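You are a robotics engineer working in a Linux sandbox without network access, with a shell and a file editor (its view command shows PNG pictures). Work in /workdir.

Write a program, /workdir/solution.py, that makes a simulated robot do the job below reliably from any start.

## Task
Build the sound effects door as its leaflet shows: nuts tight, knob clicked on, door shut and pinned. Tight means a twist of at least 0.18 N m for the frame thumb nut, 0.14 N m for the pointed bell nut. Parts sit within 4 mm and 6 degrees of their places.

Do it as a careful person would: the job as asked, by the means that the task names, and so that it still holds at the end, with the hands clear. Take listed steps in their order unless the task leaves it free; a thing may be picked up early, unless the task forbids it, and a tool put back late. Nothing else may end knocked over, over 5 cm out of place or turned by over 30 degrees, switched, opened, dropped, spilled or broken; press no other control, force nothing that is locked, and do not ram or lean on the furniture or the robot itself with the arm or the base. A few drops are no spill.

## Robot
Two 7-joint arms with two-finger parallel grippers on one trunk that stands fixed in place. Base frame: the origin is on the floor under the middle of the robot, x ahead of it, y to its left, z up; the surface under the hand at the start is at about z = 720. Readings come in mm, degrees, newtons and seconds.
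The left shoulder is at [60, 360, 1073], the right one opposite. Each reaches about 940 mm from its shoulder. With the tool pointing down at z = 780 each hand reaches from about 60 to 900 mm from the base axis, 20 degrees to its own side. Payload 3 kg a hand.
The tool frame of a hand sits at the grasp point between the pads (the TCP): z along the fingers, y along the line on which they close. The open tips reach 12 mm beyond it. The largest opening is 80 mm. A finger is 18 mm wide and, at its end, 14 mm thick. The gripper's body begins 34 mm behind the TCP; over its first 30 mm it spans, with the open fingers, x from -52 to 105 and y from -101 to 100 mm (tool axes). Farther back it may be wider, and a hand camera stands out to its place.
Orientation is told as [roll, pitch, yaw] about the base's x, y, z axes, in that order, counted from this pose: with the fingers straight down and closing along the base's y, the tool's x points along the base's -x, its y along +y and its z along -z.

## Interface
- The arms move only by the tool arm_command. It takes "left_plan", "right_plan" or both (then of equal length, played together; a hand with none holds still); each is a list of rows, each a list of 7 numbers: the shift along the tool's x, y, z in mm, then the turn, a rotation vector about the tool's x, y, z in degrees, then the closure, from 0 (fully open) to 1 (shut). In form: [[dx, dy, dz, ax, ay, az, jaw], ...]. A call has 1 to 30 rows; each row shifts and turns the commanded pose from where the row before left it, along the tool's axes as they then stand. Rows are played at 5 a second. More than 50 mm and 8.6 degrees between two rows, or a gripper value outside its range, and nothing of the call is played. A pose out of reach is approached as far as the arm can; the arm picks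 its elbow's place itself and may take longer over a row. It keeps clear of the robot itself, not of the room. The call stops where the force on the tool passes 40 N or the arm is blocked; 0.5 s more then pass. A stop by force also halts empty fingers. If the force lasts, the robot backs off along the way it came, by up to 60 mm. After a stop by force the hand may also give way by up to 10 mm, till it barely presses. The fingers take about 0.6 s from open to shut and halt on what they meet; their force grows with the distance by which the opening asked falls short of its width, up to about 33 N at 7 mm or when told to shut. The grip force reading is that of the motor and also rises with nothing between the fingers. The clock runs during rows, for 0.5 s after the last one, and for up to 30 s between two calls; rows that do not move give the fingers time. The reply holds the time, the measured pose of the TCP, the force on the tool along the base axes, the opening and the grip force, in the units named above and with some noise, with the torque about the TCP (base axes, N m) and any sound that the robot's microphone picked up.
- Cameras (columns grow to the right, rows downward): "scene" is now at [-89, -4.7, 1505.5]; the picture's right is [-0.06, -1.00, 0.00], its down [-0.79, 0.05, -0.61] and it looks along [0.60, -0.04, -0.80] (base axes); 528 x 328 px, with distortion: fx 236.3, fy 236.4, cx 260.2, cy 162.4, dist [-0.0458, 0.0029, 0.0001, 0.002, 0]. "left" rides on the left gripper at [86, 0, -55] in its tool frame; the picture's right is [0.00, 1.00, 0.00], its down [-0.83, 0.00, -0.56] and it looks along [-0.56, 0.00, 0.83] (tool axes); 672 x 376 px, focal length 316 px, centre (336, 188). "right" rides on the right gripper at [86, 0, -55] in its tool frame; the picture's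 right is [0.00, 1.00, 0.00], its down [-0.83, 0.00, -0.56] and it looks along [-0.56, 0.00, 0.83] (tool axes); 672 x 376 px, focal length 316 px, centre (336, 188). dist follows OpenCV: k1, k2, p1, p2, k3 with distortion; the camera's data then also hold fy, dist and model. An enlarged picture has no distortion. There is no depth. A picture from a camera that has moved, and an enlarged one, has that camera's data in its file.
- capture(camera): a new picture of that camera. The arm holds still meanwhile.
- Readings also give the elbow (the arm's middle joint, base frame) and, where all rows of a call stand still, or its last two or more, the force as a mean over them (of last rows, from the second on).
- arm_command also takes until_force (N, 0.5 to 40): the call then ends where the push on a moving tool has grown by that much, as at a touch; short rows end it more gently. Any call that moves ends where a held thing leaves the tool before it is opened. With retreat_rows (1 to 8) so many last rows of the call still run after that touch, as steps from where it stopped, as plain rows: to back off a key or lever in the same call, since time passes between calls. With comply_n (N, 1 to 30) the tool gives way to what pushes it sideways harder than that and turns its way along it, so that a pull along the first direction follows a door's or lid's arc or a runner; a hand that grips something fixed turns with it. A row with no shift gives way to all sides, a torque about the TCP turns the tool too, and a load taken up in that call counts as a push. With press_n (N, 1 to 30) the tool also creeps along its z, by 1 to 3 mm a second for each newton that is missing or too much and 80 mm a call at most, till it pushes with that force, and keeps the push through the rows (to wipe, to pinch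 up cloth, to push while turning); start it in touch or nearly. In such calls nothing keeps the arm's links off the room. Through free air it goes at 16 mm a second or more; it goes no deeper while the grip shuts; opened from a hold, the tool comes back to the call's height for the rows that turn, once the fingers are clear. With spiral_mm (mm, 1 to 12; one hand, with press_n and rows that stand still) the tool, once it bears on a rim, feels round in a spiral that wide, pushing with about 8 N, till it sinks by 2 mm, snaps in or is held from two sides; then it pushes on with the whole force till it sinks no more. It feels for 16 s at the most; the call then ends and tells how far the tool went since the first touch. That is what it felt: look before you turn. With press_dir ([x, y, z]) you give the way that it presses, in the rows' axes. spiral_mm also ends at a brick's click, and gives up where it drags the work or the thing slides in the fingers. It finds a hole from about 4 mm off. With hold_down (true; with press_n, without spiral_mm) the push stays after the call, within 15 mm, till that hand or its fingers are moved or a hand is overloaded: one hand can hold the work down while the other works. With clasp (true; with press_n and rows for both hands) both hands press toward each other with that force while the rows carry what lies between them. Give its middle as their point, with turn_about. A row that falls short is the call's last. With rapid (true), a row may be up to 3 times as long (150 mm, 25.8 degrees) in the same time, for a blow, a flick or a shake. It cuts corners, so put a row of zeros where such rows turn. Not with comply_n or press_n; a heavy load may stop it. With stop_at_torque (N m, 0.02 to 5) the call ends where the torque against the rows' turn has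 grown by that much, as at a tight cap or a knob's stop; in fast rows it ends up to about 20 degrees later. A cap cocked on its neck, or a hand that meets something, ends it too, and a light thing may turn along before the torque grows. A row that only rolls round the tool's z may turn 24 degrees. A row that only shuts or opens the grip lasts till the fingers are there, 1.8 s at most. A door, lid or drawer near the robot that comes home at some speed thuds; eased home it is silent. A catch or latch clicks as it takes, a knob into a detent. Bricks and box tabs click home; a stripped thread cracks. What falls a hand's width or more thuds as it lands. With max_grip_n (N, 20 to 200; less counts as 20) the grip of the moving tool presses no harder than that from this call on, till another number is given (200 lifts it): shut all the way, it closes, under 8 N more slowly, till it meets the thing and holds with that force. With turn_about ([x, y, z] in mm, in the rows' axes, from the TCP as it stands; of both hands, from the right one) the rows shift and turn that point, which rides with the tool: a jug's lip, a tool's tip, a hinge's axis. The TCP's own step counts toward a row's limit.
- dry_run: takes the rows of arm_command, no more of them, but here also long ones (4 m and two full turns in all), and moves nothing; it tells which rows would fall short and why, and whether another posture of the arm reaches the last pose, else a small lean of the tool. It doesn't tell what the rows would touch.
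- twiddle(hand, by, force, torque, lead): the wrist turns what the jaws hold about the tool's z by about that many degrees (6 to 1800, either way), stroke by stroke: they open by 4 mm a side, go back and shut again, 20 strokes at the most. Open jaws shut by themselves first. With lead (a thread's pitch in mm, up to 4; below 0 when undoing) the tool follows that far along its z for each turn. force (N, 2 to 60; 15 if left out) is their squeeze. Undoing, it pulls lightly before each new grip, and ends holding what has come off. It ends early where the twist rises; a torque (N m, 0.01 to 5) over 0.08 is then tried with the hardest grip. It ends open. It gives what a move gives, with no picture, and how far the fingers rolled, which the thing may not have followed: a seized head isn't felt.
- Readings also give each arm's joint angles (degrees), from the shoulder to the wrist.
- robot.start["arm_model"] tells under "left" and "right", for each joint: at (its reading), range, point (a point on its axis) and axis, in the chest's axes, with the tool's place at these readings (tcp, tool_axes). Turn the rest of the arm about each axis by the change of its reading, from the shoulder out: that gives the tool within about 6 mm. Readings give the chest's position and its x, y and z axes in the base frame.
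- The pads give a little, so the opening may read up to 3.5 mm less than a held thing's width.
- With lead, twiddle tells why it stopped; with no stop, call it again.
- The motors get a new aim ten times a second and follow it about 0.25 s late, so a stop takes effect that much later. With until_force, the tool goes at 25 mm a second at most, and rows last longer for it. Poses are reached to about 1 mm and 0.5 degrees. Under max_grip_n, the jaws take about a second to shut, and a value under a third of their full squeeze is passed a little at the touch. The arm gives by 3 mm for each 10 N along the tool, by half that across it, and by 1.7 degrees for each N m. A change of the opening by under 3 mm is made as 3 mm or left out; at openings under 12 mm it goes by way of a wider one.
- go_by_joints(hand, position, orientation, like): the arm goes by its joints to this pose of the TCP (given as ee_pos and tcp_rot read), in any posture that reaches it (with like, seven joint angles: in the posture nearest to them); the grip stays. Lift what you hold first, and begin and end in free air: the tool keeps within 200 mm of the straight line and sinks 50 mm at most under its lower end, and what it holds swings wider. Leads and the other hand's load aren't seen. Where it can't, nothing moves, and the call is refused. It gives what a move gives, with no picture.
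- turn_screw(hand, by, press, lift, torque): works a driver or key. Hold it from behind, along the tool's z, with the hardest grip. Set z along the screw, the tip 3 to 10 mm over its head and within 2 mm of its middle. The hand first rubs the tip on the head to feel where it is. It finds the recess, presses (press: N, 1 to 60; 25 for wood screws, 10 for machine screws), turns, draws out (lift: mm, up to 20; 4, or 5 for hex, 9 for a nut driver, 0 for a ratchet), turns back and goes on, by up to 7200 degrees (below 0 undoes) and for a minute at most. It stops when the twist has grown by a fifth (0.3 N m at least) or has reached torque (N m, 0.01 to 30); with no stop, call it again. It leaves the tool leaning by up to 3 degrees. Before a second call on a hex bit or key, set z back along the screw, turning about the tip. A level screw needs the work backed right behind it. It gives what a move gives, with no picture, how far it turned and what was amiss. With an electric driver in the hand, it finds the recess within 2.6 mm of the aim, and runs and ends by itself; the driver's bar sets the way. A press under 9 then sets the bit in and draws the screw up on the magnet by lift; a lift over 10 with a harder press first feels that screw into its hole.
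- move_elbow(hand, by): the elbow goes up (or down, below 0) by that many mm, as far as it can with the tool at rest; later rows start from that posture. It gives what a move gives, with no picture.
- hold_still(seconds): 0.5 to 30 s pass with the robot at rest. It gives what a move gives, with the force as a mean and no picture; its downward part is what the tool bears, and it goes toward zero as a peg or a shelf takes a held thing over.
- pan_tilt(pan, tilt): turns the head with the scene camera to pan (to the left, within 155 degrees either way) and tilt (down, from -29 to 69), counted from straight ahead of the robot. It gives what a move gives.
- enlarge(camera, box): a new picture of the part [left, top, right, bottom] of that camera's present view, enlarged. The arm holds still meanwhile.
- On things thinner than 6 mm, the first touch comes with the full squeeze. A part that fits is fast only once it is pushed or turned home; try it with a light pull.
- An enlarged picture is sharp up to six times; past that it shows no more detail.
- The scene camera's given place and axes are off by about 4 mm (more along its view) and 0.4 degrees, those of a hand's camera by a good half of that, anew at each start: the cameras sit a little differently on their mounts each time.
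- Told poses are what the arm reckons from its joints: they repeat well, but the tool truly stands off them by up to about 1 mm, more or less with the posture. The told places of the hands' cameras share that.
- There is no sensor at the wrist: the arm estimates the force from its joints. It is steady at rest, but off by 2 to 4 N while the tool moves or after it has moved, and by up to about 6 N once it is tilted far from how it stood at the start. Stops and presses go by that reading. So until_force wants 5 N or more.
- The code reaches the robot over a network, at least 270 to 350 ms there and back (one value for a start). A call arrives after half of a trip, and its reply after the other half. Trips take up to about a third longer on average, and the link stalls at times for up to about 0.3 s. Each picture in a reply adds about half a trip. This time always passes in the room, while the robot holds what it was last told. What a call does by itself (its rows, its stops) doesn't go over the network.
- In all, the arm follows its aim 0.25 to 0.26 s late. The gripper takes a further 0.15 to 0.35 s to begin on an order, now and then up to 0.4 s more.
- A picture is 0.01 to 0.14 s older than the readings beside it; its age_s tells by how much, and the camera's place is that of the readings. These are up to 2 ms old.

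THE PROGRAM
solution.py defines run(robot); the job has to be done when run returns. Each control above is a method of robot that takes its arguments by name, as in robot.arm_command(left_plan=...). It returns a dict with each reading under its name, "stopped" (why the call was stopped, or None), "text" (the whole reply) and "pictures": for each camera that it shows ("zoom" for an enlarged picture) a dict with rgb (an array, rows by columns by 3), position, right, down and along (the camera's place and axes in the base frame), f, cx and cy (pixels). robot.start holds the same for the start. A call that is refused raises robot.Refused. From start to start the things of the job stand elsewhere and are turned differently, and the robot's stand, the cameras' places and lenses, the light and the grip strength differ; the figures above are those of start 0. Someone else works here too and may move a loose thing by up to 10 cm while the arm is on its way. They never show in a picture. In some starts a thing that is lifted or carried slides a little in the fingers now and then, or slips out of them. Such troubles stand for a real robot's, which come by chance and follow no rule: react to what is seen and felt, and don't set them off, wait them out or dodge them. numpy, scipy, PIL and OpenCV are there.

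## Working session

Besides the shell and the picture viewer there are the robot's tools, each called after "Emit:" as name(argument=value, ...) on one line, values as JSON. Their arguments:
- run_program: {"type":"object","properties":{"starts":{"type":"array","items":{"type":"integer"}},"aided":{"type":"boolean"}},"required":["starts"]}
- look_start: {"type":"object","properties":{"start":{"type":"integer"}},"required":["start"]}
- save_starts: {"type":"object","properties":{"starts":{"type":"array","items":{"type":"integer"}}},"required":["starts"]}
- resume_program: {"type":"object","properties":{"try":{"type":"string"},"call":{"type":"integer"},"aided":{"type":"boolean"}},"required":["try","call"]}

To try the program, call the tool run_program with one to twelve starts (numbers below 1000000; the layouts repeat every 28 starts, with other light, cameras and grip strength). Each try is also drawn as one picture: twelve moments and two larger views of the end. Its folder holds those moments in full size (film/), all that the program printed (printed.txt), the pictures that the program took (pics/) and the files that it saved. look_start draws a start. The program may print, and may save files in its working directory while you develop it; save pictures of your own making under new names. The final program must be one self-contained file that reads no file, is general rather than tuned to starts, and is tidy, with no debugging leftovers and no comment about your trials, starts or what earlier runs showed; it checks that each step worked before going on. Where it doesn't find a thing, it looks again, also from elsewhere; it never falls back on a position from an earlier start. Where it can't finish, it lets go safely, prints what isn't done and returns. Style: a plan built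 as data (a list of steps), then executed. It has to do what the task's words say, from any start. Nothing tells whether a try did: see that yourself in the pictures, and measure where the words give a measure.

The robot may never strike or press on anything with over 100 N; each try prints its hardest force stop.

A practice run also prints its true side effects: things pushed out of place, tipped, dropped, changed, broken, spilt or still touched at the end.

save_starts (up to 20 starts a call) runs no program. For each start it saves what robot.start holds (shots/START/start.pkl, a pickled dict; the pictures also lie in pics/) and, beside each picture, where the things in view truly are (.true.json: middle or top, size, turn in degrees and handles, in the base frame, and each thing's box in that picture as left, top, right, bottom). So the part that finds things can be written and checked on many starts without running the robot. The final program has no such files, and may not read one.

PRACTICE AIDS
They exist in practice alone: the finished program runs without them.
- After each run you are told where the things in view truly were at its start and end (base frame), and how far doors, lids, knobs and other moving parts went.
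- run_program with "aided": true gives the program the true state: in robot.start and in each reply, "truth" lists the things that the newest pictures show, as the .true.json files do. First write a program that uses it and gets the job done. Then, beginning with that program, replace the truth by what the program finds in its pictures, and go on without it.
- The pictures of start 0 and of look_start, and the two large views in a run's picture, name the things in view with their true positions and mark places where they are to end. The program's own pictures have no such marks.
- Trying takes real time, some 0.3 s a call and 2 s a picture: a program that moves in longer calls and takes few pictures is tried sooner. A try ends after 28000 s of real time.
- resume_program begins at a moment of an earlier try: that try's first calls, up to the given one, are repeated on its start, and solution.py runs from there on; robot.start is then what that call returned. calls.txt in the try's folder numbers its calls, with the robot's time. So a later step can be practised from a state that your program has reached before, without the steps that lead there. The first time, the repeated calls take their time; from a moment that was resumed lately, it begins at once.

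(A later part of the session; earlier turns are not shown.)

Emit:
resume_program(try="040_start175", call=517)

```text
start 175: the program ran to its end; ended at 2196 s after 149 calls; force stops 13, the hardest at 68 N; side effects: fx lintel is still touched; fx bell is still touched; picture: runs/074_start175/film.png
truly, at the start (base frame, mm): door plinth middle [610.0, 106.0, 740.0], turned -129.0 degrees; hinge post middle [712.0, 230.0, 741.0], turned -130.0 degrees; latch post middle [424.0, -43.0, 745.0], turned -139.0 degrees; small door middle [597.0, -156.0, 806.0], turned -118.0 degrees; lintel middle [481.0, -17.0, 746.0], turned -43.0 degrees; bell dome middle [837.0, 286.0, 729.0], turned -133.0 degrees; locking pin middle [719.0, -22.0, 727.0], turned -37.0 degrees; china door knob middle [527.0, 229.0, 733.0], turned 59.0 degrees; frame thumb nut middle [823.0, 102.0, 727.0], turned -120.0 degrees; frame thumb nut middle [443.0, 155.0, 727.0], turned -54.0 degrees; pointed bell nut middle [710.0, -91.0, 731.0], turned -38.0 degrees; slotted door rest middle [608.0, -160.0, 732.0], turned -118.0 degrees; door leaflet middle [897.0, -136.0, 853.0], turned -130.0 degrees; pin block middle [788.0, 46.0, 735.0], turned -135.0 degrees
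truly, at the end (base frame, mm): door plinth middle [610.0, 106.0, 740.0], turned -129.0 degrees; hinge post middle [551.0, -9.0, 872.0], turned -164.0 degrees; latch post middle [426.0, -40.0, 833.0], turned -164.0 degrees; small door middle [481.0, -16.0, 853.0], turned -164.0 degrees; lintel middle [462.0, -53.0, 955.0], turned 16.0 degrees; bell dome middle [465.0, -54.0, 961.0], turned 145.0 degrees; locking pin middle [415.0, -28.0, 852.0], turned 23.0 degrees; china door knob middle [457.0, -9.0, 826.0], turned -127.0 degrees; frame thumb nut middle [397.0, -72.0, 934.0], turned -115.0 degrees; pointed bell nut middle [516.0, -101.0, 731.0], turned 16.0 degrees; slotted door rest middle [608.0, -160.0, 732.0], turned -118.0 degrees; pin block middle [788.0, 46.0, 735.0], turned -135.0 degrees
[137] Trouble with clearing the hands: the left arm was stopped: stopped in row 3 (left hand): the force on the tool passed its limit at 57 N (the rea
[139] Trouble with clearing the hands: the left arm was stopped: stopped in row 3 (left hand): the force on the tool passed its limit at 55 N (the rea
[141] Trouble with clearing the hands: the left arm was stopped: stopped in row 3 (left hand): the force on the tool passed its limit at 60 N (the rea
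[143] Trouble with clearing the hands: the left arm was stopped: stopped in row 3 (left hand): the force on the tool passed its limit at 45 N (the rea
[145] Trouble with clearing the hands: the left arm was stopped: stopped in row 3 (left hand): the force on the tool passed its limit at 44 N (the rea
[145] Not done: put the dome on; tighten the bell nut; have the dome centred under its nut.
```

```bash
cd /workdir; cat runs/074_start175/log.txt | cut -c1-260 | head -90
```

```text
lens 1.0 [-0.0 1.0 -2.6 0.1 -0.0 0.1]
lens 0.9375 [-1.1 0.5 -1.3 0.1 0.1 -0.1]
  [27] m0 r2 plinth 0.94 | lintel 0.62 [-0.7 0.1 1.4 0.5 0.1 0.4] | bell nut 0.00 [-0.6 -0.2 1.4 0.5 0.1 0.4] | dome 0.00 [-0.7 -0.1 1.4 0.5 0.1 0.4] | first nut 0.00 [0.2 0.3 1.4 0.0 0.1 -0.6] 
== check dome call 27 t=1762 cpu=10 mem=172
  [30] m1 r2 dome 0.94 [-1.4 -1.2 -1.2 -0.2 0.4 -0.1] | door 0.87 [0.7 0.3 -1.6 -0.0 -0.0 0.0] 
[30] The dome has shifted under its nut and is fitted anew.
== take bell nut call 30 t=1768 cpu=16 mem=172
  [34] m2 l2 bell nut 0.94 
  [37] twiddle left F=[0.0, 1.6, 2.2] z=984.1 w=33.7 stopped= fingers rolled: -540.0 strokes: 4
  [39] twiddle left F=[0.8, 0.5, 2.8] z=985.3 w=33.0 stopped= fingers rolled: -540.0 strokes: 4
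  [41] twiddle left F=[1.1, 0.6, 0.8] z=987.2 w=33.0 stopped= fingers rolled: -540.0 strokes: 4
  [43] twiddle left F=[1.3, 0.1, 0.2] z=988.5 w=33.0 stopped= fingers rolled: -540.0 strokes: 4
  [45] twiddle left F=[0.6, 0.6, 0.2] z=993.8 w=20.8 stopped=it has come off its thread and is still held fingers rolled: -260.0 strokes: 2
  [49] m3 l2 bell nut* 0.88 
  [53] m4 l2 bell nut* 0.87 
  [55] arm_command left F=[-0.2, 0.7, 2.2] z=736.3 w=20.8 stopped=stopped in row 7 (left hand): the force on the tool changed by as much as was asked; the commanded pose now li
  [59] m5 l2 bell nut 0.95 
== fit dome call 59 t=2032 cpu=19 mem=173
  fetch dome l0 0.2
  [63] m6 l2 dome 0.97 [0.1 -0.4 0.1 -0.1 -0.1 -1.6] 
  [67] arm_command left F=[0.3, 0.7, 0.4] z=962.7 w=49.2 stopped=stopped in row 2 (left hand): the force on the tool changed by as much as was asked; the commanded pose now li
[67] Trouble with the step 'put the dome on': the left arm was stopped: stopped in row 2 (left hand): the force on the tool changed by as much as was asked; the commanded pose now lies on the row's line, as far along as the tool got.
== recover 67 call 67 t=2054 cpu=21 mem=173
  [70] m7 l2 dome* 0.94 
  [81] m8 s1 plinth 0.78 [-2.2 -3.0 0.3 -0.0 0.1 0.4] | hinge post 0.18 [-2.1 -3.4 0.6 -0.4 0.6 1.1] | latch post 0.22 [-2.3 -2.2 0.3 -0.9 1.4 -1.8] | door 0.12 [-2.0 -0.1 0.3 -0.2 0.3 2.7] | lintel 0.17 [-1.8 -0.5 0.5 -0.0 -0.4 0.2] | knob 0.38 [-1.7 0.2 -2.0
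  [81] f1 scene pin block 0.28/0.27 [848.2 -58.8 735.1] 
  fetch dome l0 0.1
  [88] m9 l4 dome* 0.91 | hinge post 0.30 | latch post 0.38 | door 0.29 | lintel 0.18 | knob 0.27 | pin 0.35 | first nut 0.37 | second nut 0.58 UNSEEN
[88] Trouble with the step 'put the dome on': the lintel is not where it should be.
== recover 88 call 88 t=2093 cpu=36 mem=221
  [91] m10 l2 dome* 0.93 [0.4 -0.0 0.1 0.2 -3.4 -0.0] 
  [104] m11 s1 plinth 0.80 | hinge post 0.14 | latch post 0.22 | door 0.13 | lintel 0.15 | knob 0.38 [-1.0 0.1 0.1 0.1 0.2 -2.0] | pin 0.11 [-1.1 0.3 0.2 1.6 0.1 -0.1] | first nut 0.30 | second nut 0.11 
  [104] f3 scene pin block 0.29/0.21 [856.8 -54.0 735.4] 
  fetch dome l0 0.1
  [111] m12 l4 dome* 0.87 | hinge post 0.28 | latch post 0.19 | door 0.56 | lintel 0.14 | knob 0.40 | pin 0.60 | first nut 0.49 | second nut 0.50 UNSEEN
[111] Trouble with the step 'put the dome on': the lintel is not where it should be.
== recover 111 call 111 t=2133 cpu=42 mem=225
  [115] arm_command left F=[-1.6, 0.5, -0.8] z=956.1 w=49.5 stopped=stopped in row 14 (left hand): the force on the tool passed its limit at 40 N (the readings are from after the
[115] Trouble with the step 'put the dome on': the left arm was stopped: stopped in row 14 (left hand): the force on the tool passed its limit at 40 N (the readings are from after the stop); the commanded pose is now the measured one.
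== recover 115 call 115 t=2151 cpu=42 mem=225
  [118] m13 l2 dome* 0.59 UNSEEN
  [119] arm_command left F=[-0.1, 0.1, 1.5] z=948.1 w=47.9 stopped=stopped in row 3 (left hand): the force on the tool passed its limit at 40 N (the readings are from after the 
[119] Trouble with the step 'put the dome on': the left arm was stopped: stopped in row 3 (left hand): the force on the tool passed its limit at 40 N (the readings are from after the stop); the commanded pose is now the measured one.
== recover 119 call 119 t=2156 cpu=43 mem=225
  [122] m14 l2 dome* 0.48 UNSEEN
  [123] arm_command left F=[-0.1, -0.7, 5.3] z=947.8 w=47.5 stopped=stopped in row 3 (left hand): the force on the tool passed its limit at 57 N (the readings are from after the 
[123] Trouble with the step 'put the dome on': the left arm was stopped: stopped in row 3 (left hand): the force on the tool passed its limit at 57 N (the readings are from after the stop); the commanded pose is now the measured one.
== recover 123 call 123 t=2161 cpu=44 mem=225
  [125] arm_command left F=[-0.6, 0.0, 2.9] z=947.4 w=47.2 stopped=stopped in row 3 (left hand): the force on the tool passed its limit at 45 N (the readings are from after the 
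[125] Trouble with the step 'put the dome on': the left arm was stopped: stopped in row 3 (left hand): the force on the tool passed its limit at 45 N (the readings are from after the stop); the commanded pose is now the measured one.
== recover 125 call 125 t=2164 cpu=44 mem=225
  [128] m15 l2 dome* 0.50 UNSEEN
  [129] arm_command left F=[-1.3, 0.8, 0.6] z=947.8 w=47.2 stopped=stopped in row 3 (left hand): the force on the tool passed its limit at 45 N (the readings are from after the 
[129] Trouble with the step 'put the dome on': the left arm was stopped: stopped in row 3 (left hand): the force on the tool passed its limit at 45 N (the readings are from after the stop); the commanded pose is now the measured one.
[129] Stopping: the step 'put the dome on' is given up.
  [131] arm_command left F=[0.0, -0.5, 2.8] z=947.6 w=44.6 stopped=stopped in row 3 (left hand): the force on the tool passed its limit at 68 N (the readings are from after the 
[131] Trouble with clearing the hands: the left arm was stopped: stopped in row 3 (left hand): the force on the tool passed its limit at 68 N (the readings are from after the stop); the commanded pose is now the measured one.
  [133] arm_command left F=[0.9, 0.2, 5.3] z=947.6 w=43.9 stopped=stopped in row 3 (left hand): the force on the tool passed its limit at 52 N (the readings are from after the 
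[133] Trouble with clearing the hands: the left arm was stopped: stopped in row 3 (left hand): the force on the tool passed its limit at 52 N (the readings are from after the stop); the commanded pose is now the measured one.
  [135] arm_command left F=[-1.0, -0.4, 6.7] z=947.4 w=43.6 stopped=stopped in row 3 (left hand): the force on the tool passed its limit at 53 N (the readings are from after the 
[135] Trouble with clearing the hands: the left arm was stopped: stopped in row 3 (left hand): the force on the tool passed its limit at 53 N (the readings are from after the stop); the commanded pose is now the measured one.
  [137] arm_command left F=[-0.1, -1.8, 7.3] z=947.1 w=43.2 stopped=stopped in row 3 (left hand): the force on the tool passed its limit at 57 N (the readings are from after the 
[137] Trouble with clearing the hands: the left arm was stopped: stopped in row 3 (left hand): the force on the tool passed its limit at 57 N (the readings are from after the stop); the commanded pose is now the measured one.
  [139] arm_command left F=[0.0, 0.1, 9.0] z=946.9 w=42.9 stopped=stopped in row 3 (left hand): the force on the tool passed its limit at 55 N (the readings are from after the 
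[139] Trouble with clearing the hands: the left arm was stopped: stopped in row 3 (left hand): the force on the tool passed its limit at 55 N (the readings are from after the stop); the commanded pose is now the measured one.
  [141] arm_command left F=[0.4, 0.6, 8.7] z=946.8 w=42.9 stopped=stopped in row 3 (left hand): the force on the tool passed its limit at 60 N (the readings are from after the 
[141] Trouble with clearing the hands: the left arm was stopped: stopped in row 3 (left hand): the force on the tool passed its limit at 60 N (the readings are from after the stop); the commanded pose is now the measured one.
  [143] arm_command left F=[-1.7, 0.6, 9.0] z=946.9 w=42.9 stopped=stopped in row 3 (left hand): the force on the tool passed its limit at 45 N (the readings are from after the 
[143] Trouble with clearing the hands: the left arm was stopped: stopped in row 3 (left hand): the force on the tool passed its limit at 45 N (the readings are from after the stop); the commanded pose is now the measured one.
  [145] arm_command left F=[-1.4, 0.3, 10.6] z=946.4 w=42.6 stopped=stopped in row 3 (left hand): the force on the tool passed its limit at 44 N (the readings are from after the 
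[145] Trouble with clearing the hands: the left arm was stopped: stopped in row 3 (left hand): the force on the tool passed its limit at 44 N (the readings are from after the stop); the commanded pose is now the measured one.
[145] Not done: put the dome on; tighten the bell nut; have the dome centred under its nut.
== end call 145 t=2196 cpu=46 mem=225
```

View /workdir/runs/074_start175/film.png

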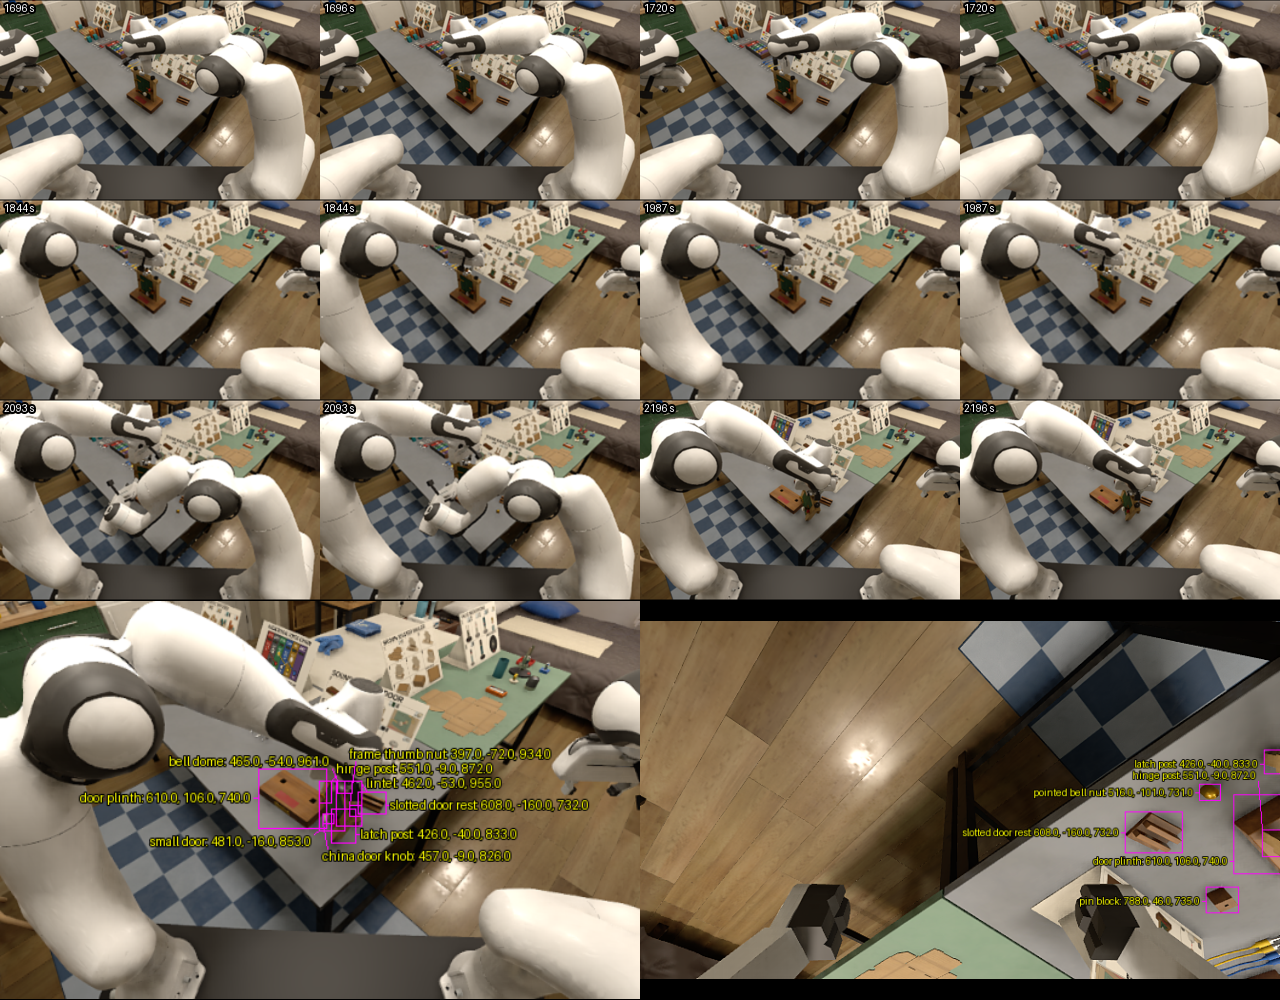

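```bash
cd /workdir && cp -r src src_bak_m_refit && for f in 55 80 85 95 70 30 90; do diff -u src_bak_l/$f* src/$f* ; done
```

```text
--- src_bak_l/80_skills.py	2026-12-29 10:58:04.712239179 +0000
+++ src/80_skills.py	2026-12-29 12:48:53.564026245 +0000
@@ -162,8 +162,8 @@
 
     def measure(self, pictures):
         """Measures the part and all that is built."""
-        things = [self.part] + [thing for thing in self.cell.built() if thing is not self.part]
-        unseen = self.cell.measure(pictures, things, needed=[self.part, self.cell[self.step.host], self.cell["plinth"]])
+        needed = [self.part, self.cell[self.step.host], self.cell["plinth"]]
+        unseen = self.cell.measure(pictures, self.cell.frame_with(self.part), needed)
         if unseen:
             raise Trouble(f"the {unseen[0].name} is not where it should be")
 
@@ -262,22 +262,28 @@
         self.part.fitted_by, self.arm.load = self.step, None
         self.tighten()
 
-    def tighten(self):
-        """Turns a nut that stands on its stud till its twist has twice been well over what is asked.
+    def twiddle(self, height, turns, squeeze, torque):
+        """Turns a nut that stands so high on its stud, and tells why that stopped early, if it did.
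 
-        The hand is set anew on the stud's axis after each few strokes, since it wanders while it turns.
+        The hand is first set anew on the stud's axis, since it wanders while it turns.
         """
-        arm, grip, height, times_tight = self.arm, self.stand.grip, self.height(), 0
-        arm.set_opening(grip.opening)
-        arm.other.park()
+        arm = self.arm
+        self.part.pose = self.step.seat(self.cell) @ shift(0, 0, height) @ self.stand.symmetry
+        tool = shift(Z) @ self.part.pose @ self.stand.grip.tool
+        arm.glide(frame((align(arm.pose[:3, 2], tool[:3, 2]) @ arm.pose)[:3, :3], tool[:3, 3]), 4)
+        reply = self.cell.call("twiddle", hand=arm.side, by=360 * turns, force=squeeze, torque=torque,
+                               lead=THREAD_PITCH if turns > 0 else -THREAD_PITCH)
+        arm.jaw = 1 - arm.opening / 80
+        return reply["stopped"] or ""
+
+    def tighten(self):
+        """Turns a nut that stands on its stud till its twist has twice been well over what is asked."""
+        height, times_tight = self.height(), 0
+        self.arm.set_opening(self.stand.grip.opening)
+        self.arm.other.park()
         for squeeze, margin in GOES:
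-            self.part.pose = self.step.seat(self.cell) @ shift(0, 0, height) @ self.stand.symmetry
-            tool = shift(Z) @ self.part.pose @ grip.tool
-            arm.glide(frame((align(arm.pose[:3, 2], tool[:3, 2]) @ arm.pose)[:3, :3], tool[:3, 3]), 4)
-            stopped = self.cell.call("twiddle", hand=arm.side, by=360 * TURNS_AT_A_GO, lead=THREAD_PITCH,
-                                     force=squeeze, torque=margin * self.step.torque)["stopped"] or ""
-            arm.jaw, height = 1 - arm.opening / 80, max(height - TURNS_AT_A_GO * THREAD_PITCH, 0)
-            tight = "torque asked for" in stopped
+            stopped = self.twiddle(height, TURNS_AT_A_GO, squeeze, margin * self.step.torque)
+            height, tight = max(height - TURNS_AT_A_GO * THREAD_PITCH, 0), "torque asked for" in stopped
             times_tight += tight
             if times_tight == 2 or stopped and not tight:
                 break
@@ -287,6 +293,22 @@
             raise Trouble(f"the {self.part.name} does not get tight")
         self.part.pose = self.step.seat(self.cell) @ self.stand.symmetry
 
+    def unscrew(self):
+        """Turns a nut off its stud and lifts it."""
+        arm, height, self.part.fast = self.arm, max(self.height(), 0), False
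+        arm.set_opening(self.stand.grip.opening)
+        arm.other.park()
+        for squeeze in [60] + 6 * [15]:
+            if "come off" in self.twiddle(height, -TURNS_AT_A_GO, squeeze, 4 * self.step.torque):
+                arm.set_opening(0)
+                arm.load, arm.grip, self.part.fitted_by = self.part, self.stand.grip, None
+                arm.in_hand = inv(arm.grip.tool)
+                arm.glide(shift(0, 0, LIFT) @ arm.pose, 4)
+                return check_hold(self.cell, arm)
+            height += TURNS_AT_A_GO * THREAD_PITCH
+        self.release()
+        raise Trouble(f"the {self.part.name} does not come off")
+
     def carry_out(self, posts):
         self.hover(posts)
         try:
--- src_bak_l/85_actions.py	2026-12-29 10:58:04.712354489 +0000
+++ src/85_actions.py	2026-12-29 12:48:53.563573835 +0000
@@ -34,8 +34,7 @@
 
 
 def seen_on_frame(cell, part, pictures, least=0.5):
-    things = [part] + [thing for thing in cell.built() if thing is not part]
-    return not cell.measure(pictures, things, needed=[part], least=least)
+    return not cell.measure(pictures, cell.frame_with(part), needed=[part], least=least)
 
 
 def is_home(cell, step):
@@ -56,12 +55,34 @@
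         raise Trouble(f"the {part.name} is not home")
 
 
+def likeliest(cell, part, pictures, poses):
+    """Of several poses of a fitted part, the one from which its edges are found best."""
+    shares = []
+    for pose in poses:
+        with supposing(cell):
+            part.pose = pose
+            shares.append(cell.attempt(pictures, cell.frame_with(part), NEAR)[1][0])
+    return poses[int(np.argmax(shares))]
+
+
 def check_again(cell, step):
-    """Checks that the later work has left a part in its place."""
-    part = cell[step.part]
-    part.fitted_by = step
-    if not seen_on_frame(cell, part, look_over(cell, part)) or not is_home(cell, step):
-        raise Trouble(f"the {part.name} has not stayed in its place")
+    """Checks that a part has stayed in its place under its nut; if not, the work goes back to that part's step."""
+    part, seat = cell[step.part], step.seat(cell)
+    part.pose, part.fitted_by = seat, step
+    pictures, shifted = look_over(cell, part), [seat @ shift(4 * heading(way)) for way in range(0, 360, 45)]
+    part.pose = likeliest(cell, part, pictures, [seat] + shifted)
+    if not seen_on_frame(cell, part, pictures):
+        raise Trouble(f"the {part.name} is not seen in its place")
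+    if is_home(cell, step):
+        return
+    if part.refits == 2:
+        raise Trouble(f"the {part.name} does not stay in its place")
+    print(f"The {part.name} has shifted under its nut and is fitted anew.")
+    part.refits += 1
+    first = [earlier.part for earlier in PLAN].index(step.part)
+    persist(cell, take_off, PLAN[first + 1])
+    del cell.done[first:]
+    part.rest_as_it_is()
 
 
 def found_in_place(cell, step):
@@ -80,16 +101,29 @@
     return False
 
 
-def tighten_again(cell, step):
+def over_nut(cell, step):
+    """Brings a hand over a nut that is on its stud, and returns the work on it."""
     stand = min(placings(cell, step), key=lambda stand: stand.cost, default=None)
     if not stand:
         raise Trouble(f"no hand reaches the {step.part}")
     fitting = Fitting(cell, step, stand)
+    stand.arm.other.park()
     stand.arm.travel(stand.postures[0])
     if not seen_on_frame(cell, fitting.part, fitting.pictures(stand.arm)):
         fitting.part.lose()
         raise Trouble(f"the {step.part} is not seen on its stud")
-    fitting.tighten()
+    return fitting
+
+
+def take_off(cell, step):
+    """Takes a nut off its stud and lays it on the table."""
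+    nut = cell[step.part]
+    nut.handy = False
+    del cell.done[PLAN.index(step):]
+    if nut.fitted_by:
+        over_nut(cell, step).unscrew()
+    if cell.holder(nut):
+        put_away(cell, cell.holder(nut))
 
 
 def make_room(cell, part):
@@ -109,7 +143,7 @@
     part = cell[step.part]
     if part.fitted_by:
         if step.torque and not part.fast:
-            tighten_again(cell, step)
+            over_nut(cell, step).tighten()
         return inspect(cell, step, look_over(cell, part))
     way, posts = watched_way(cell, step)
     if not way and move_to_better_spot(cell, step):
--- src_bak_l/95_run.py	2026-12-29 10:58:04.712276639 +0000
+++ src/95_run.py	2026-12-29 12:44:57.739508560 +0000
@@ -53,6 +53,17 @@
     raise Trouble(f"the step '{step.title}' is given up")
 
 
+def take_next_step(cell):
+    """Sees to it that the parts to come stay within reach, and does a step; a check may set the work back instead."""
+    count = len(cell.done)
+    for coming in 2 * PLAN[count:]:
+        if coming.drive and not cell[coming.part].handy:
+            persist(cell, bring_within_reach, coming)
+    persist(cell, PLAN[count].action, PLAN[count])
+    if len(cell.done) == count:
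+        cell.done.append(PLAN[count])
+
+
 def prepare(cell):
     for _ in range(3):
         try:
@@ -80,12 +91,8 @@
     cell = Cell(robot)
     try:
         prepare(cell)
-        for step in PLAN:
-            for coming in 2 * PLAN[len(cell.done):]:
-                if coming.drive and not cell[coming.part].handy:
-                    persist(cell, bring_within_reach, coming)
-            persist(cell, step.action, step)
-            cell.done.append(step)
+        while len(cell.done) < len(PLAN):
+            take_next_step(cell)
     except Trouble as trouble:
         print(f"Stopping: {trouble}.")
     stand_down(cell)
--- src_bak_l/70_cell.py	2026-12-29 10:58:04.712076439 +0000
+++ src/70_cell.py	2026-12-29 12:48:53.565613446 +0000
@@ -50,6 +50,9 @@
     def built(self):
         return [self["plinth"]] + [thing for thing in self.things.values() if thing.fitted_by]
 
+    def frame_with(self, part):
+        return [part] + [thing for thing in self.built() if thing is not part]
+
     def companions(self, thing):
         """A thing, and what goes with it where someone moves it."""
         return {"plinth": self.built(), "door": [thing, self["door rest"]]}.get(thing.kind, [thing])
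--- src_bak_l/30_parts.py	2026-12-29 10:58:04.712128109 +0000
+++ src/30_parts.py	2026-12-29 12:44:57.739033050 +0000
@@ -143,6 +143,7 @@
         self.in_doubt = False   # whether it has to be set down and looked at anew
         self.faint = False      # whether it was once missed although it lay where it was thought to
         self.sweeps = 0         # how often it has been pushed over the table
+        self.refits = 0         # how often it has had to come off again
 
     def body(self):
```

```bash
cd /workdir && cat src/60*
```

```text
# ---------------------------------------------------------------- moving an arm

OPEN_AIR = 300.0    # how high over the table a hand is clear of everything


class Trouble(Exception):
    """A step did not go as it should."""


def told_angles(tool):
    """A tool's roll, pitch and yaw as the robot counts them."""
    yaw = azimuth(-tool[:, 0])
    rest = turn(Z, -yaw) @ tool @ TOOL_DOWN
    return [float(angle) for angle in (azimuth((rest[1, 1], -rest[1, 2])), azimuth((rest[0, 0], -rest[2, 0])), yaw)]


class Arm(Kinematics):
    """One arm with its gripper and its camera."""

    def __init__(self, cell, side):
        super().__init__(side, cell.robot.start)
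        self.cell, self.side = cell, side
        self.jaw, self.lens, self.vias = 0.0, LENS, []
        self.load, self.grip, self.in_hand = None, None, None
        parking = shift(330, 520 if side == "left" else -520, 1100) @ TOOL_DOWN
        postures, strains = self.postures(parking[None])
        self.parked = postures[0, np.argmin(strains[0])]

    def reading(self, name):
        return np.array(self.cell.readings[f"{self.side}_{name}"], float)

    @property
    def pose(self):
        angles = Rotation.from_euler("xyz", self.reading("tcp_rot"), degrees=True)
        return frame(angles.as_matrix(), self.reading("ee_pos")) @ TOOL_DOWN

    @property
    def joints(self):
        return self.from_reading(self.reading("joint angles"))

    @property
    def opening(self):
        return float(self.reading("grip_width"))

    @property
    def other(self):
        return next(arm for arm in self.cell.arms if arm is not self)

    def solids(self, joints, loaded=True):
        """The solids of the arm, its hand and its load, each with its poses for many postures."""
        tools = self.tool(np.atleast_2d(joints))
        load = carry(tools @ self.in_hand, self.load.shape.solids) if self.load and loaded else []
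        return hand_solids(tools, self.opening) + load + self.link_solids(joints)

    def berth(self, joints=None):
        """The arm's solids as the other arm must reckon with them: the robot keeps its links well apart."""
        joints = self.joints if joints is None else joints
        links = [(poses, half + BERTH, is_round) for poses, half, is_round in self.link_solids(joints)]
        return self.solids(joints) + links

    def play(self, poses, **options):
        """Leads the tool through the poses, one a row, and returns the last reply."""
        steps = [twist(inv(a) @ b) for a, b in zip([self.pose] + list(poses), poses)]
        rows = [[*map(float, step), self.jaw] for step in steps]
        for first in range(0, len(rows), 30):
            reply = self.cell.call("arm_command", **{f"{self.side}_plan": rows[first:first + 30]}, **options)
            if reply["stopped"]:
                break
        return reply

    def line(self, goal, stride=20.0, rest=0, **options):
        """Moves the tool straight to the goal, by about stride mm a row."""
        start = self.pose
        step = twist(inv(start) @ goal)
        rows = int(np.ceil(max(np.linalg.norm(step[:3]) / stride, np.linalg.norm(step[3:]) / 5, 1)))
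        poses = [start @ from_twist(step * (i + 1) / rows) for i in range(rows)]
        return self.play(poses + [goal] * rest, **options)

    def expect_free(self, reply):
        if reply["stopped"]:
            raise Trouble(f"the {self.side} arm was stopped: {reply['stopped']}")

    def glide(self, goal, stride=15.0):
        """Moves straight through free air, and stops at an unexpected touch."""
        self.expect_free(self.line(goal, stride, until_force=12))

    def set_opening(self, opening, **options):
        jaw = float(np.clip(1 - opening / 80, 0, 1))
        if jaw != self.jaw or abs(opening - self.opening) > 3:
            self.jaw = jaw
            self.play([self.pose] * 2, **options)

    def way_out(self, joints, room, margin):
        """The nearest posture with enough room that a straight move reaches without coming closer to anything."""
        tool, here = self.tool(joints), room.clearance(self.solids(joints), margin)[0]
        slopes = [unit(heading(side) + rise * Z) for rise in (2, 0.5) for side in range(0, 360, 45)]
        directions = np.array([Z, -tool[:3, 2], *slopes])
        postures = np.tile(joints, (len(directions), 1))
        best, most = joints, here
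        for length in range(12, 260, 12):
            if most >= margin or not len(directions):
                break
            goals = np.array([shift(length * direction) @ tool for direction in directions])
            postures, reached = self.solve(goals, postures, 6)
            clear = np.where(reached, room.clearance(self.solids(postures), margin), -np.inf)
            if clear.max() > most:
                best, most = postures[clear.argmax()], clear.max()
            directions, postures = directions[clear > here - 1.5], postures[clear > here - 1.5]
        return best, most

    def passes(self, a, b, room, margin):
        way = np.linspace(a, b, int(np.abs(b - a).max() / 2) + 2)
        return all(room.clearance(self.solids(way[part]), margin).min() >= margin
                   for part in (slice(len(way) // 10, None, 5), slice(None)))

    def detour(self, start, end, room, margin):
        """The shortest clear chain of postures from start to end; a load should stay over the table."""
        between = start + np.clip(CHANCE.uniform(-0.6, 1.6, (90, 1)), 0, 1) * (end - start)
        tools = self.tool(between)
        tools[:, :3, 3] += CHANCE.uniform((-260, -140, -60), (40, 140, 280), (90, 3))
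        vias, reached = self.solve(tools, between, 20, 0.2)
        vias = np.vstack([vias[reached & (self.strain(vias) < MOST_STRAIN)], self.parked, *self.vias[-12:]])
        nodes = np.vstack([start, end, vias[room.clearance(self.solids(vias), 50) >= margin + 3]])
        points, clear = self.tool(nodes)[:, :3, 3], set()
        places, tolls = np.c_[nodes, points / 4], 8 + 50 * (bool(self.load) and self.cell.table.margin(points) < 50)
        lengths = np.linalg.norm(places[:, None] - places, axis=2) + np.reshape(tolls, (-1, 1)) + tolls
        for _ in range(250):
            nexts = dijkstra(lengths, indices=1, return_predecessors=True)[1]
            path = [0]
            while path[-1] not in (1, -9999):
                path.append(nexts[path[-1]])
            if path[-1] != 1:
                break
            for leg in sorted(set(zip(path, path[1:])) - clear):
                if not self.passes(*nodes[list(leg)], room, margin):
                    lengths[leg] = lengths[leg[::-1]] = np.inf
                    break
                clear.add(leg)
            else:
                self.vias += list(nodes[path[1:-1]])
                return list(nodes[path])
        return None

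    def route(self, source, goal, room, tightness=(0.85, 0.7, 0.55, 0.45)):
        """Postures that lead from one to another without touching anything, or None."""
        (start, first), (end, last) = (self.way_out(joints, room, 36) for joints in (source, goal))
        for margin in np.multiply(tightness, min(first, last)):
            way = [start, end] if self.passes(start, end, room, margin) else self.detour(start, end, room, margin)
            if way:
                return np.array([source, *way, goal])
        return None

    def travel(self, goal):
        """Takes the arm to a posture through free air."""
        room = self.cell.room(self.other.berth())
        if max(gap(self.pose, self.tool(goal))) > 2:
            legs = [self.route(self.joints, goal, room)]
            if legs[0] is None:
                legs = [self.route(self.joints, self.parked, room), self.route(self.parked, goal, room)]
            if any(leg is None for leg in legs):
                raise Trouble(f"the {self.side} arm finds no clear way")
            self.follow(np.vstack(legs))
        if np.abs(goal - self.joints).max() > 25:
            self.swing_elbow(goal, room)

    def follow(self, way):
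        """Leads the tool as it goes with a chain of postures, easing in and out."""
        fine = np.vstack([np.linspace(a, b, 60) for a, b in zip(way, way[1:])])
        tools = self.tool(fine)
        steps = np.array([gap(a, b) for a, b in zip(tools, tools[1:])])
        cost = np.max([steps[:, 0] / 28, steps[:, 1] / 5.5, np.abs(np.diff(fine, axis=0)).max(axis=1) / 7], axis=0)
        along = np.r_[0, np.cumsum(cost)]
        share = np.linspace(0, 1, int(along[-1] * 1.05) + 3)[1:]
        marks = along[-1] * (share - 0.4 * np.sin(2 * np.pi * share) / (2 * np.pi))
        postures = np.array([np.interp(marks, along, joint) for joint in fine.T]).T
        self.expect_free(self.play(list(self.tool(postures))))

    def swing_elbow(self, goal, room):
        """Changes from the posture that the robot has chosen to the planned one, as far as that is safe.

        The tool sways meanwhile, so below the open air this is done by small steps.
        """
        pose, chain = self.tool(goal), [self.joints]
        if height_over_table(self.solids(goal))[0] > OPEN_AIR:
            chain.append(goal)
        else:
            for left in range(int(np.abs(goal - chain[0]).max() / 22) + 1, 0, -1):
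                chain += list(self.solve(pose[None], [chain[-1] + (goal - chain[-1]) / left], 20)[0])
            if not all(np.abs(b - a).max() < 45 and self.passes(a, b, room, 5) for a, b in zip(chain, chain[1:])):
                return
        for posture in chain[1:]:
            try:
                reply = self.cell.call("go_by_joints", hand=self.side, position=pose[:3, 3].tolist(),
                                       orientation=told_angles(pose), like=self.to_reading(posture).tolist())
            except Trouble:
                return
            self.expect_free(reply)

    def waiting(self):
        """The posture in which the arm keeps out of the way; a load stays over the table."""
        if not self.load:
            return self.parked
        tools = np.array([shift(x, np.sign(self.shoulder[1]) * y, 1120) @ TOOL_DOWN
                          for y in (480, 380, 280) for x in (400, 500, 600)])
        postures, strains = self.postures(tools[[np.argmax(self.cell.table.margin(tools[:, :3, 3]) > 70)]])
        return postures[0, np.argmin(strains[0])]

    def park(self):
        posture = self.waiting()
        if gap(self.pose, self.tool(posture))[0] > 20:
            self.travel(posture)

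    def capture(self):
        data = self.cell.call("capture", camera=self.side)["pictures"][self.side]
        self.cell.readings[f"{self.side}_tcp_rot"] = told_angles(told_pose(data) @ inv(LENS))
        eye = (self.pose @ self.lens)[:3, 3]
        blockers = [(at, *solid) for at, *solid in self.cell.robot_solids()
                    if distance_to(apply(inv(at), eye), *solid) > 20]
        return Picture(data, self.side, self.pose, self.lens, blockers)

    def rate(self, room, paths, openings):
        """Postures for short paths of tool poses, and their costs (infinite if one won't do)."""
        count, length = paths.shape[:2]
        postures, costs = np.zeros((count, length, 7)), np.full(count, np.inf)
        openings = np.broadcast_to(openings, count)
        hands = hand_solids(paths.reshape(-1, 4, 4), np.repeat(openings, length))
        left = np.flatnonzero(height_over_table(hands).reshape(count, length).min(axis=1) > 1.2)
        if len(left):
            joints, strains = self.postures(paths[left, 0])
            postures[left, 0], costs[left] = joints[range(len(left)), strains.argmin(axis=1)], strains.min(axis=1)
        for k in range(1, length):
            left = np.flatnonzero(costs < MOST_STRAIN)
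            if len(left):
                postures[left, k], reached = self.solve(paths[left, k], postures[left, k - 1], 18, 0.2)
                costs[left] = np.where(reached, np.maximum(costs[left], self.strain(postures[left, k])), np.inf)
        costs[costs >= MOST_STRAIN] = np.inf
        for k in range(length):
            left = np.flatnonzero(np.isfinite(costs))
            if len(left):
                links = room.clearance(self.link_solids(postures[left, k]), 60)
                cramped = ((60 - links) / 40) ** 2 / 2 + np.maximum(20 - links, 0) / 8
                costs[left] += np.where(links > 10, cramped, np.inf)
        left = np.flatnonzero(np.isfinite(costs))
        if len(left):
            hand = swept_clearance(room, paths[left], openings[left])
            costs[left] += np.where(hand > 1.5, (np.maximum(12 - hand, 0) / 11) ** 3 + (25 - hand) / 200, np.inf)
        return postures, costs


def swept_clearance(room, paths, openings):
    """How close (25 at the most) a hand comes to anything on each of many paths that run straight from pose to pose."""
    corners, least = paths.swapaxes(0, 1), np.full(len(paths), 25.0)
    stages = [(tools, 25) for tools in corners]
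    for a, b in zip(corners, corners[1:]):
        length = np.linalg.norm((b - a)[:, :3, 3], axis=1).max()
        stages += [(tools, 9) for tools in np.linspace(a, b, int(length / 12) + 2)[1:-1]]
    for tools, enough in stages:
        left = np.flatnonzero(least > 0)
        if len(left):
            clear = room.clearance(hand_solids(tools[left], openings[left]), enough, False)
            least[left] = np.where(clear < enough, np.minimum(least[left], clear), least[left])
    return least
```

```bash
cd /workdir && grep -h "Trouble with" runs/0[3-6][0-9]*/printed.txt | grep "was stopped" | cut -c1-170 | sed 's/^\[[0-9]*\] //' | sort | uniq -c | sort -rn | head -20; grep -l "was stopped" runs/0[3-6][0-9]*/log.txt | head -30; sed -n 125,206p src/30*
```

```text
      3 Trouble with the step 'tighten the bell nut': the left arm was stopped: stopped in row 4 (left hand): the held thing left the tool; the commande
      3 Trouble with the step 'lay the lintel on the posts': the left arm was stopped: left hand out of reach, approached as far as the arm can.
      2 Trouble with the step 'tighten the bell nut': the left arm was stopped: stopped in row 6 (left hand): the held thing left the tool; the commande
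      2 Trouble with the step 'tighten the bell nut': the left arm was stopped: stopped in row 5 (left hand): the held thing left the tool; the commande
      2 Trouble with the step 'put the dome on': the right arm was stopped: stopped in row 4 (right hand): the force on the tool changed by as much as w
      2 Trouble with the step 'put the dome on': the left arm was stopped: stopped in row 7 (left hand): the held thing left the tool; the commanded pos
      2 Trouble with the step 'pin the door': the right arm was stopped: stopped in row 4 (right hand): the held thing left the tool; the commanded pose
      2 Trouble with the step 'lay the lintel on the posts': the left arm was stopped: stopped in row 7 (left hand): the held thing left the tool; the c
      2 Trouble with the step 'hang the door': the right arm was stopped: right hand out of reach, approached as far as the arm can.
      1 Trouble with the step 'tighten the bell nut': the right arm was stopped: stopped in row 16 (right hand): the held thing left the tool; the comma
      1 Trouble with the step 'tighten the bell nut': the left arm was stopped: stopped in row 8 (left hand): the held thing left the tool; the commande
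      1 Trouble with the step 'tighten the bell nut': the left arm was stopped: stopped in row 4 (left hand): the held thing left the tool; the commanded pose is now the measured
      1 Trouble with the step 'tighten a thumb nut on the latch post': the left arm was stopped: stopped in row 7 (left hand): the held thing left the tool; the commanded pose is
      1 Trouble with the step 'tighten a thumb nut on the latch post': the left arm was stopped: stopped in row 7 (left hand): the held thing left the t
      1 Trouble with the step 'tighten a thumb nut on the latch post': the left arm was stopped: stopped in row 20 (left hand): the held thing left the t
      1 Trouble with the step 'tighten a thumb nut on the latch post': the left arm was stopped: stopped in row 15 (left hand): the held thing left the 
      1 Trouble with the step 'tighten a thumb nut on the hinge post': the left arm was stopped: stopped in row 9 (left hand): the held thing left the t
      1 Trouble with the step 'tighten a thumb nut on the hinge post': the left arm was stopped: stopped in row 5 (left hand): the held thing left the t
      1 Trouble with the step 'tighten a thumb nut on the hinge post': the left arm was stopped: stopped in row 17 (left hand): the held thing left the 
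      1 Trouble with the step 'stand the latch post in its socket': the left arm was stopped: stopped in row 8 (left hand): the held thing left the tool
runs/030_start19/log.txt
runs/030_start22/log.txt
runs/030_start27/log.txt
runs/031_start1/log.txt
runs/031_start15/log.txt
runs/031_start22/log.txt
runs/031_start27/log.txt
runs/032_start62/log.txt
runs/032_start64/log.txt
runs/033_start84/log.txt
runs/033_start86/log.txt
runs/033_start88/log.txt
runs/033_start89/log.txt
runs/034_start68/log.txt
runs/034_start73/log.txt
runs/034_start74/log.txt
runs/034_start76/log.txt
runs/034_start78/log.txt
runs/034_start79/log.txt
runs/034_start80/log.txt
runs/035_start143/log.txt
runs/035_start144/log.txt
runs/035_start145/log.txt
runs/035_start147/log.txt
runs/035_start148/log.txt
runs/035_start150/log.txt
runs/036_start154/log.txt
runs/036_start156/log.txt
runs/036_start161/log.txt
runs/066_start177/log.txt
LAID_OUT = ({kind: RESTS.get(kind, [np.eye(4)])[0] for kind in SHAPES}
            | {"plinth": shift(0, 0, PLINTH_HEIGHT), "door": shift(0, 0, 8)})


class Thing:
    """A part of the kit, or something that stands beside it."""

    def __init__(self, name, kind):
        self.name, self.kind, self.shape = name, kind, SHAPES[kind]
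        self.skin = skin(self.shape.solids, 10.0 if kind == "leaflet" else 4.0)
        self.size, self.centre = np.ptp(self.skin, axis=0).max(), self.skin.mean(axis=0)
        spins = 12 if kind in ROUND else {"lintel": 2, "pin block": 4}.get(kind, 1)
        self.symmetries = np.array([turn(Z, 360 * i / spins) for i in range(spins)])
        self.pose, self.rest = None, LAID_OUT[kind]
        self.last_seen = None
        self.fitted_by = None   # the step in which it was put in its place
        self.handy = False      # whether it lies where it can well be fitted from
        self.fast = False       # whether it has been clicked on or turned tight
        self.in_doubt = False   # whether it has to be set down and looked at anew
        self.faint = False      # whether it was once missed although it lay where it was thought to
        self.sweeps = 0         # how often it has been pushed over the table
        self.refits = 0         # how often it has had to come off again

    def body(self):
        """Some points within its painted body."""
        if self.kind == "leaflet":
            page = itertools.product(range(-200, 201, 40), [0], range(8, 190, 30))
            return apply(LEAFLET_PAGE, [(x, y, z) for x, y, z in page if x < 50 or z > 90])
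        cores = [(at, np.maximum(half - 1.5, 0.1), is_round) for at, half, is_round in self.shape.solids if half[0] > 5]
        return np.random.default_rng(0).permutation(skin(cores, 3.0))[:60]

    def surround(self, rest):
        """Points round it at which the table shows as it rests on a spot."""
        if self.kind == "leaflet":
            beside = [(x, 0, z) for x in (-222, 222) for z in range(20, 150, 30)]
            return apply(LEAFLET_PAGE, beside + [(x, 0, -12) for x in range(-200, 201, 30)])
        outward = np.array([heading(side) for side in range(0, 360, 15)])
        outline = apply(rest, self.skin) * (1, 1, 0)
        rim = outline[np.argmax(outline @ outward.T, axis=0)] + 8 * outward
        lengths = np.r_[0, np.cumsum(np.linalg.norm(np.roll(rim, -1, axis=0) - rim, axis=1))]
        evenly = np.linspace(0, lengths[-1], 25)[:-1]
        return np.transpose([np.interp(evenly, lengths, [*axis, axis[0]]) for axis in rim.T])

    def lose(self):
        self.last_seen, self.pose, self.fitted_by = self.middle(), None, None
        self.handy = self.in_doubt = False

    def spot(self):
        """The spot of the table on which it rests."""
        ground = self.pose @ inv(self.rest)
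        return on_table(*ground[:2, 3], azimuth(ground[:3, 0]))

    def rest_as_it_is(self):
        """Takes it to be loose, and to rest in its present pose on whatever is under it."""
        if self.kind in ROUND:
            self.pose = self.pose @ turn(Z, azimuth(self.pose[2]))
        self.fitted_by, self.rest = None, inv(on_table(*self.middle()[:2], 0)) @ self.pose

    def spin(self, symmetry):
        """Counts its axes anew; it stays as it is."""
        self.pose, self.rest = self.pose @ symmetry, self.rest @ symmetry

    def yaws(self, rest, step):
        """The turns about the vertical that make a difference to it as it rests."""
        if abs(rest[2, 2]) < 0.99:
            return np.arange(0, 360, step)
        return np.arange(0, 360 / len(self.symmetries), 90 if self.kind in ROUND else step)

    @property
    def firm(self):
        """Whether it stays where it is when a part falls against it."""
        return self.kind not in RESTS or bool(self.fitted_by)

    def solids(self):
        return self.shape.placed(self.pose)

    def points(self):
        return apply(self.pose, self.skin)

    def middle(self):
        return apply(self.pose, self.centre)
```

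```bash
cd /workdir && grep -B4 "Trouble.*arm was stopped.*force on the tool" runs/03[1-9]*/log.txt runs/04*/log.txt runs/066*/log.txt | grep -v "^--" | cut -c1-190 | head -70
```

```text
runs/033_start89/log.txt-  [84] m0 l2 pin 0.79 
runs/033_start89/log.txt-  [90] m1 l2 pin* 0.83 [0.5 0.1 0.5 -0.0 1.2 -0.2] 
runs/033_start89/log.txt-  [93] m2 l2 pin* 0.87 
runs/033_start89/log.txt-  [94] arm_command left F=[0.0, -0.4, -0.1] z=777.1 w=12.5 stopped=stopped in row 4 (left hand): the force on the tool passed its limit at 40 N (the readings are fro
runs/033_start89/log.txt:[94] Trouble with the step 'pin the door': the left arm was stopped: stopped in row 4 (left hand): the force on the tool passed its limit at 40 N (the readings are f
runs/034_start76/log.txt-  [843] f138 scene pin block 0.38/0.28 [833.1 -148.2 735.0] [788.0, -25.0, 735.0] yaw -135.0 tilt 0
runs/034_start76/log.txt-  fetch dome r0 0.2
runs/034_start76/log.txt-  [847] m60 r2 dome 0.94 
runs/034_start76/log.txt-  [851] arm_command right F=[12.1, -10.2, -14.6] z=963.3 w=53.2 stopped=stopped in row 2 (right hand): the force on the tool changed by as much as was asked; the com
runs/034_start76/log.txt:[851] Trouble with the step 'put the dome on': the right arm was stopped: stopped in row 2 (right hand): the force on the tool changed by as much as was asked; the c
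runs/034_start76/log.txt-[873] Trouble with the step 'put the dome on': the dome is not where it should be.
runs/034_start76/log.txt-== recover 873 call 873 t=2247 cpu=464 mem=313
runs/034_start76/log.txt-  [878] m64 r2 dome* 0.64 
runs/034_start76/log.txt-  [879] arm_command right F=[0.1, -0.2, 2.3] z=735.2 w=48.4 stopped=stopped in row 4 (right hand): the force on the tool changed by as much as was asked; the command
runs/034_start76/log.txt:[879] Trouble with the step 'put the dome on': the right arm was stopped: stopped in row 4 (right hand): the force on the tool changed by as much as was asked; the c
runs/034_start76/log.txt-[920] Trouble with the step 'put the dome on': the dome is not where it should be.
runs/034_start76/log.txt-== recover 920 call 920 t=2345 cpu=495 mem=315
runs/034_start76/log.txt-  [925] m71 r2 dome* 0.75 [-0.4 -0.2 2.1 -8.5 21.1 -1.4] 
runs/034_start76/log.txt-  [926] arm_command right F=[-1.4, 1.0, 4.2] z=740.2 w=48.4 stopped=stopped in row 4 (right hand): the force on the tool changed by as much as was asked; the command
runs/034_start76/log.txt:[926] Trouble with the step 'put the dome on': the right arm was stopped: stopped in row 4 (right hand): the force on the tool changed by as much as was asked; the c
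runs/034_start80/log.txt-  [94] m4 l2 pin 0.87 
runs/034_start80/log.txt-  [100] m5 l2 pin* 0.95 
runs/034_start80/log.txt-  [106] m6 l2 pin* 0.95 
runs/034_start80/log.txt-  [107] arm_command left F=[2.0, 0.3, 1.6] z=750.9 w=12.5 stopped=stopped in row 4 (left hand): the force on the tool changed by as much as was asked; the commanded 
runs/034_start80/log.txt:[107] Trouble with the step 'pin the door': the left arm was stopped: stopped in row 4 (left hand): the force on the tool changed by as much as was asked; the comman
runs/034_start80/log.txt-  [121] f37 scene dome 0.73/0.00 [590.7 -23.3 729.5] [589.0, -23.0, 729.0] yaw -18.0 tilt 0
runs/034_start80/log.txt-  fetch pin l65 0.3
runs/034_start80/log.txt-  [124] m9 l2 pin* 0.95 
runs/034_start80/log.txt-  [125] arm_command left F=[1.0, 0.5, 2.1] z=750.6 w=12.5 stopped=stopped in row 4 (left hand): the force on the tool changed by as much as was asked; the commanded 
runs/034_start80/log.txt:[125] Trouble with the step 'pin the door': the left arm was stopped: stopped in row 4 (left hand): the force on the tool changed by as much as was asked; the commangrep: runs/04*/log.txt: No such file or directory
```

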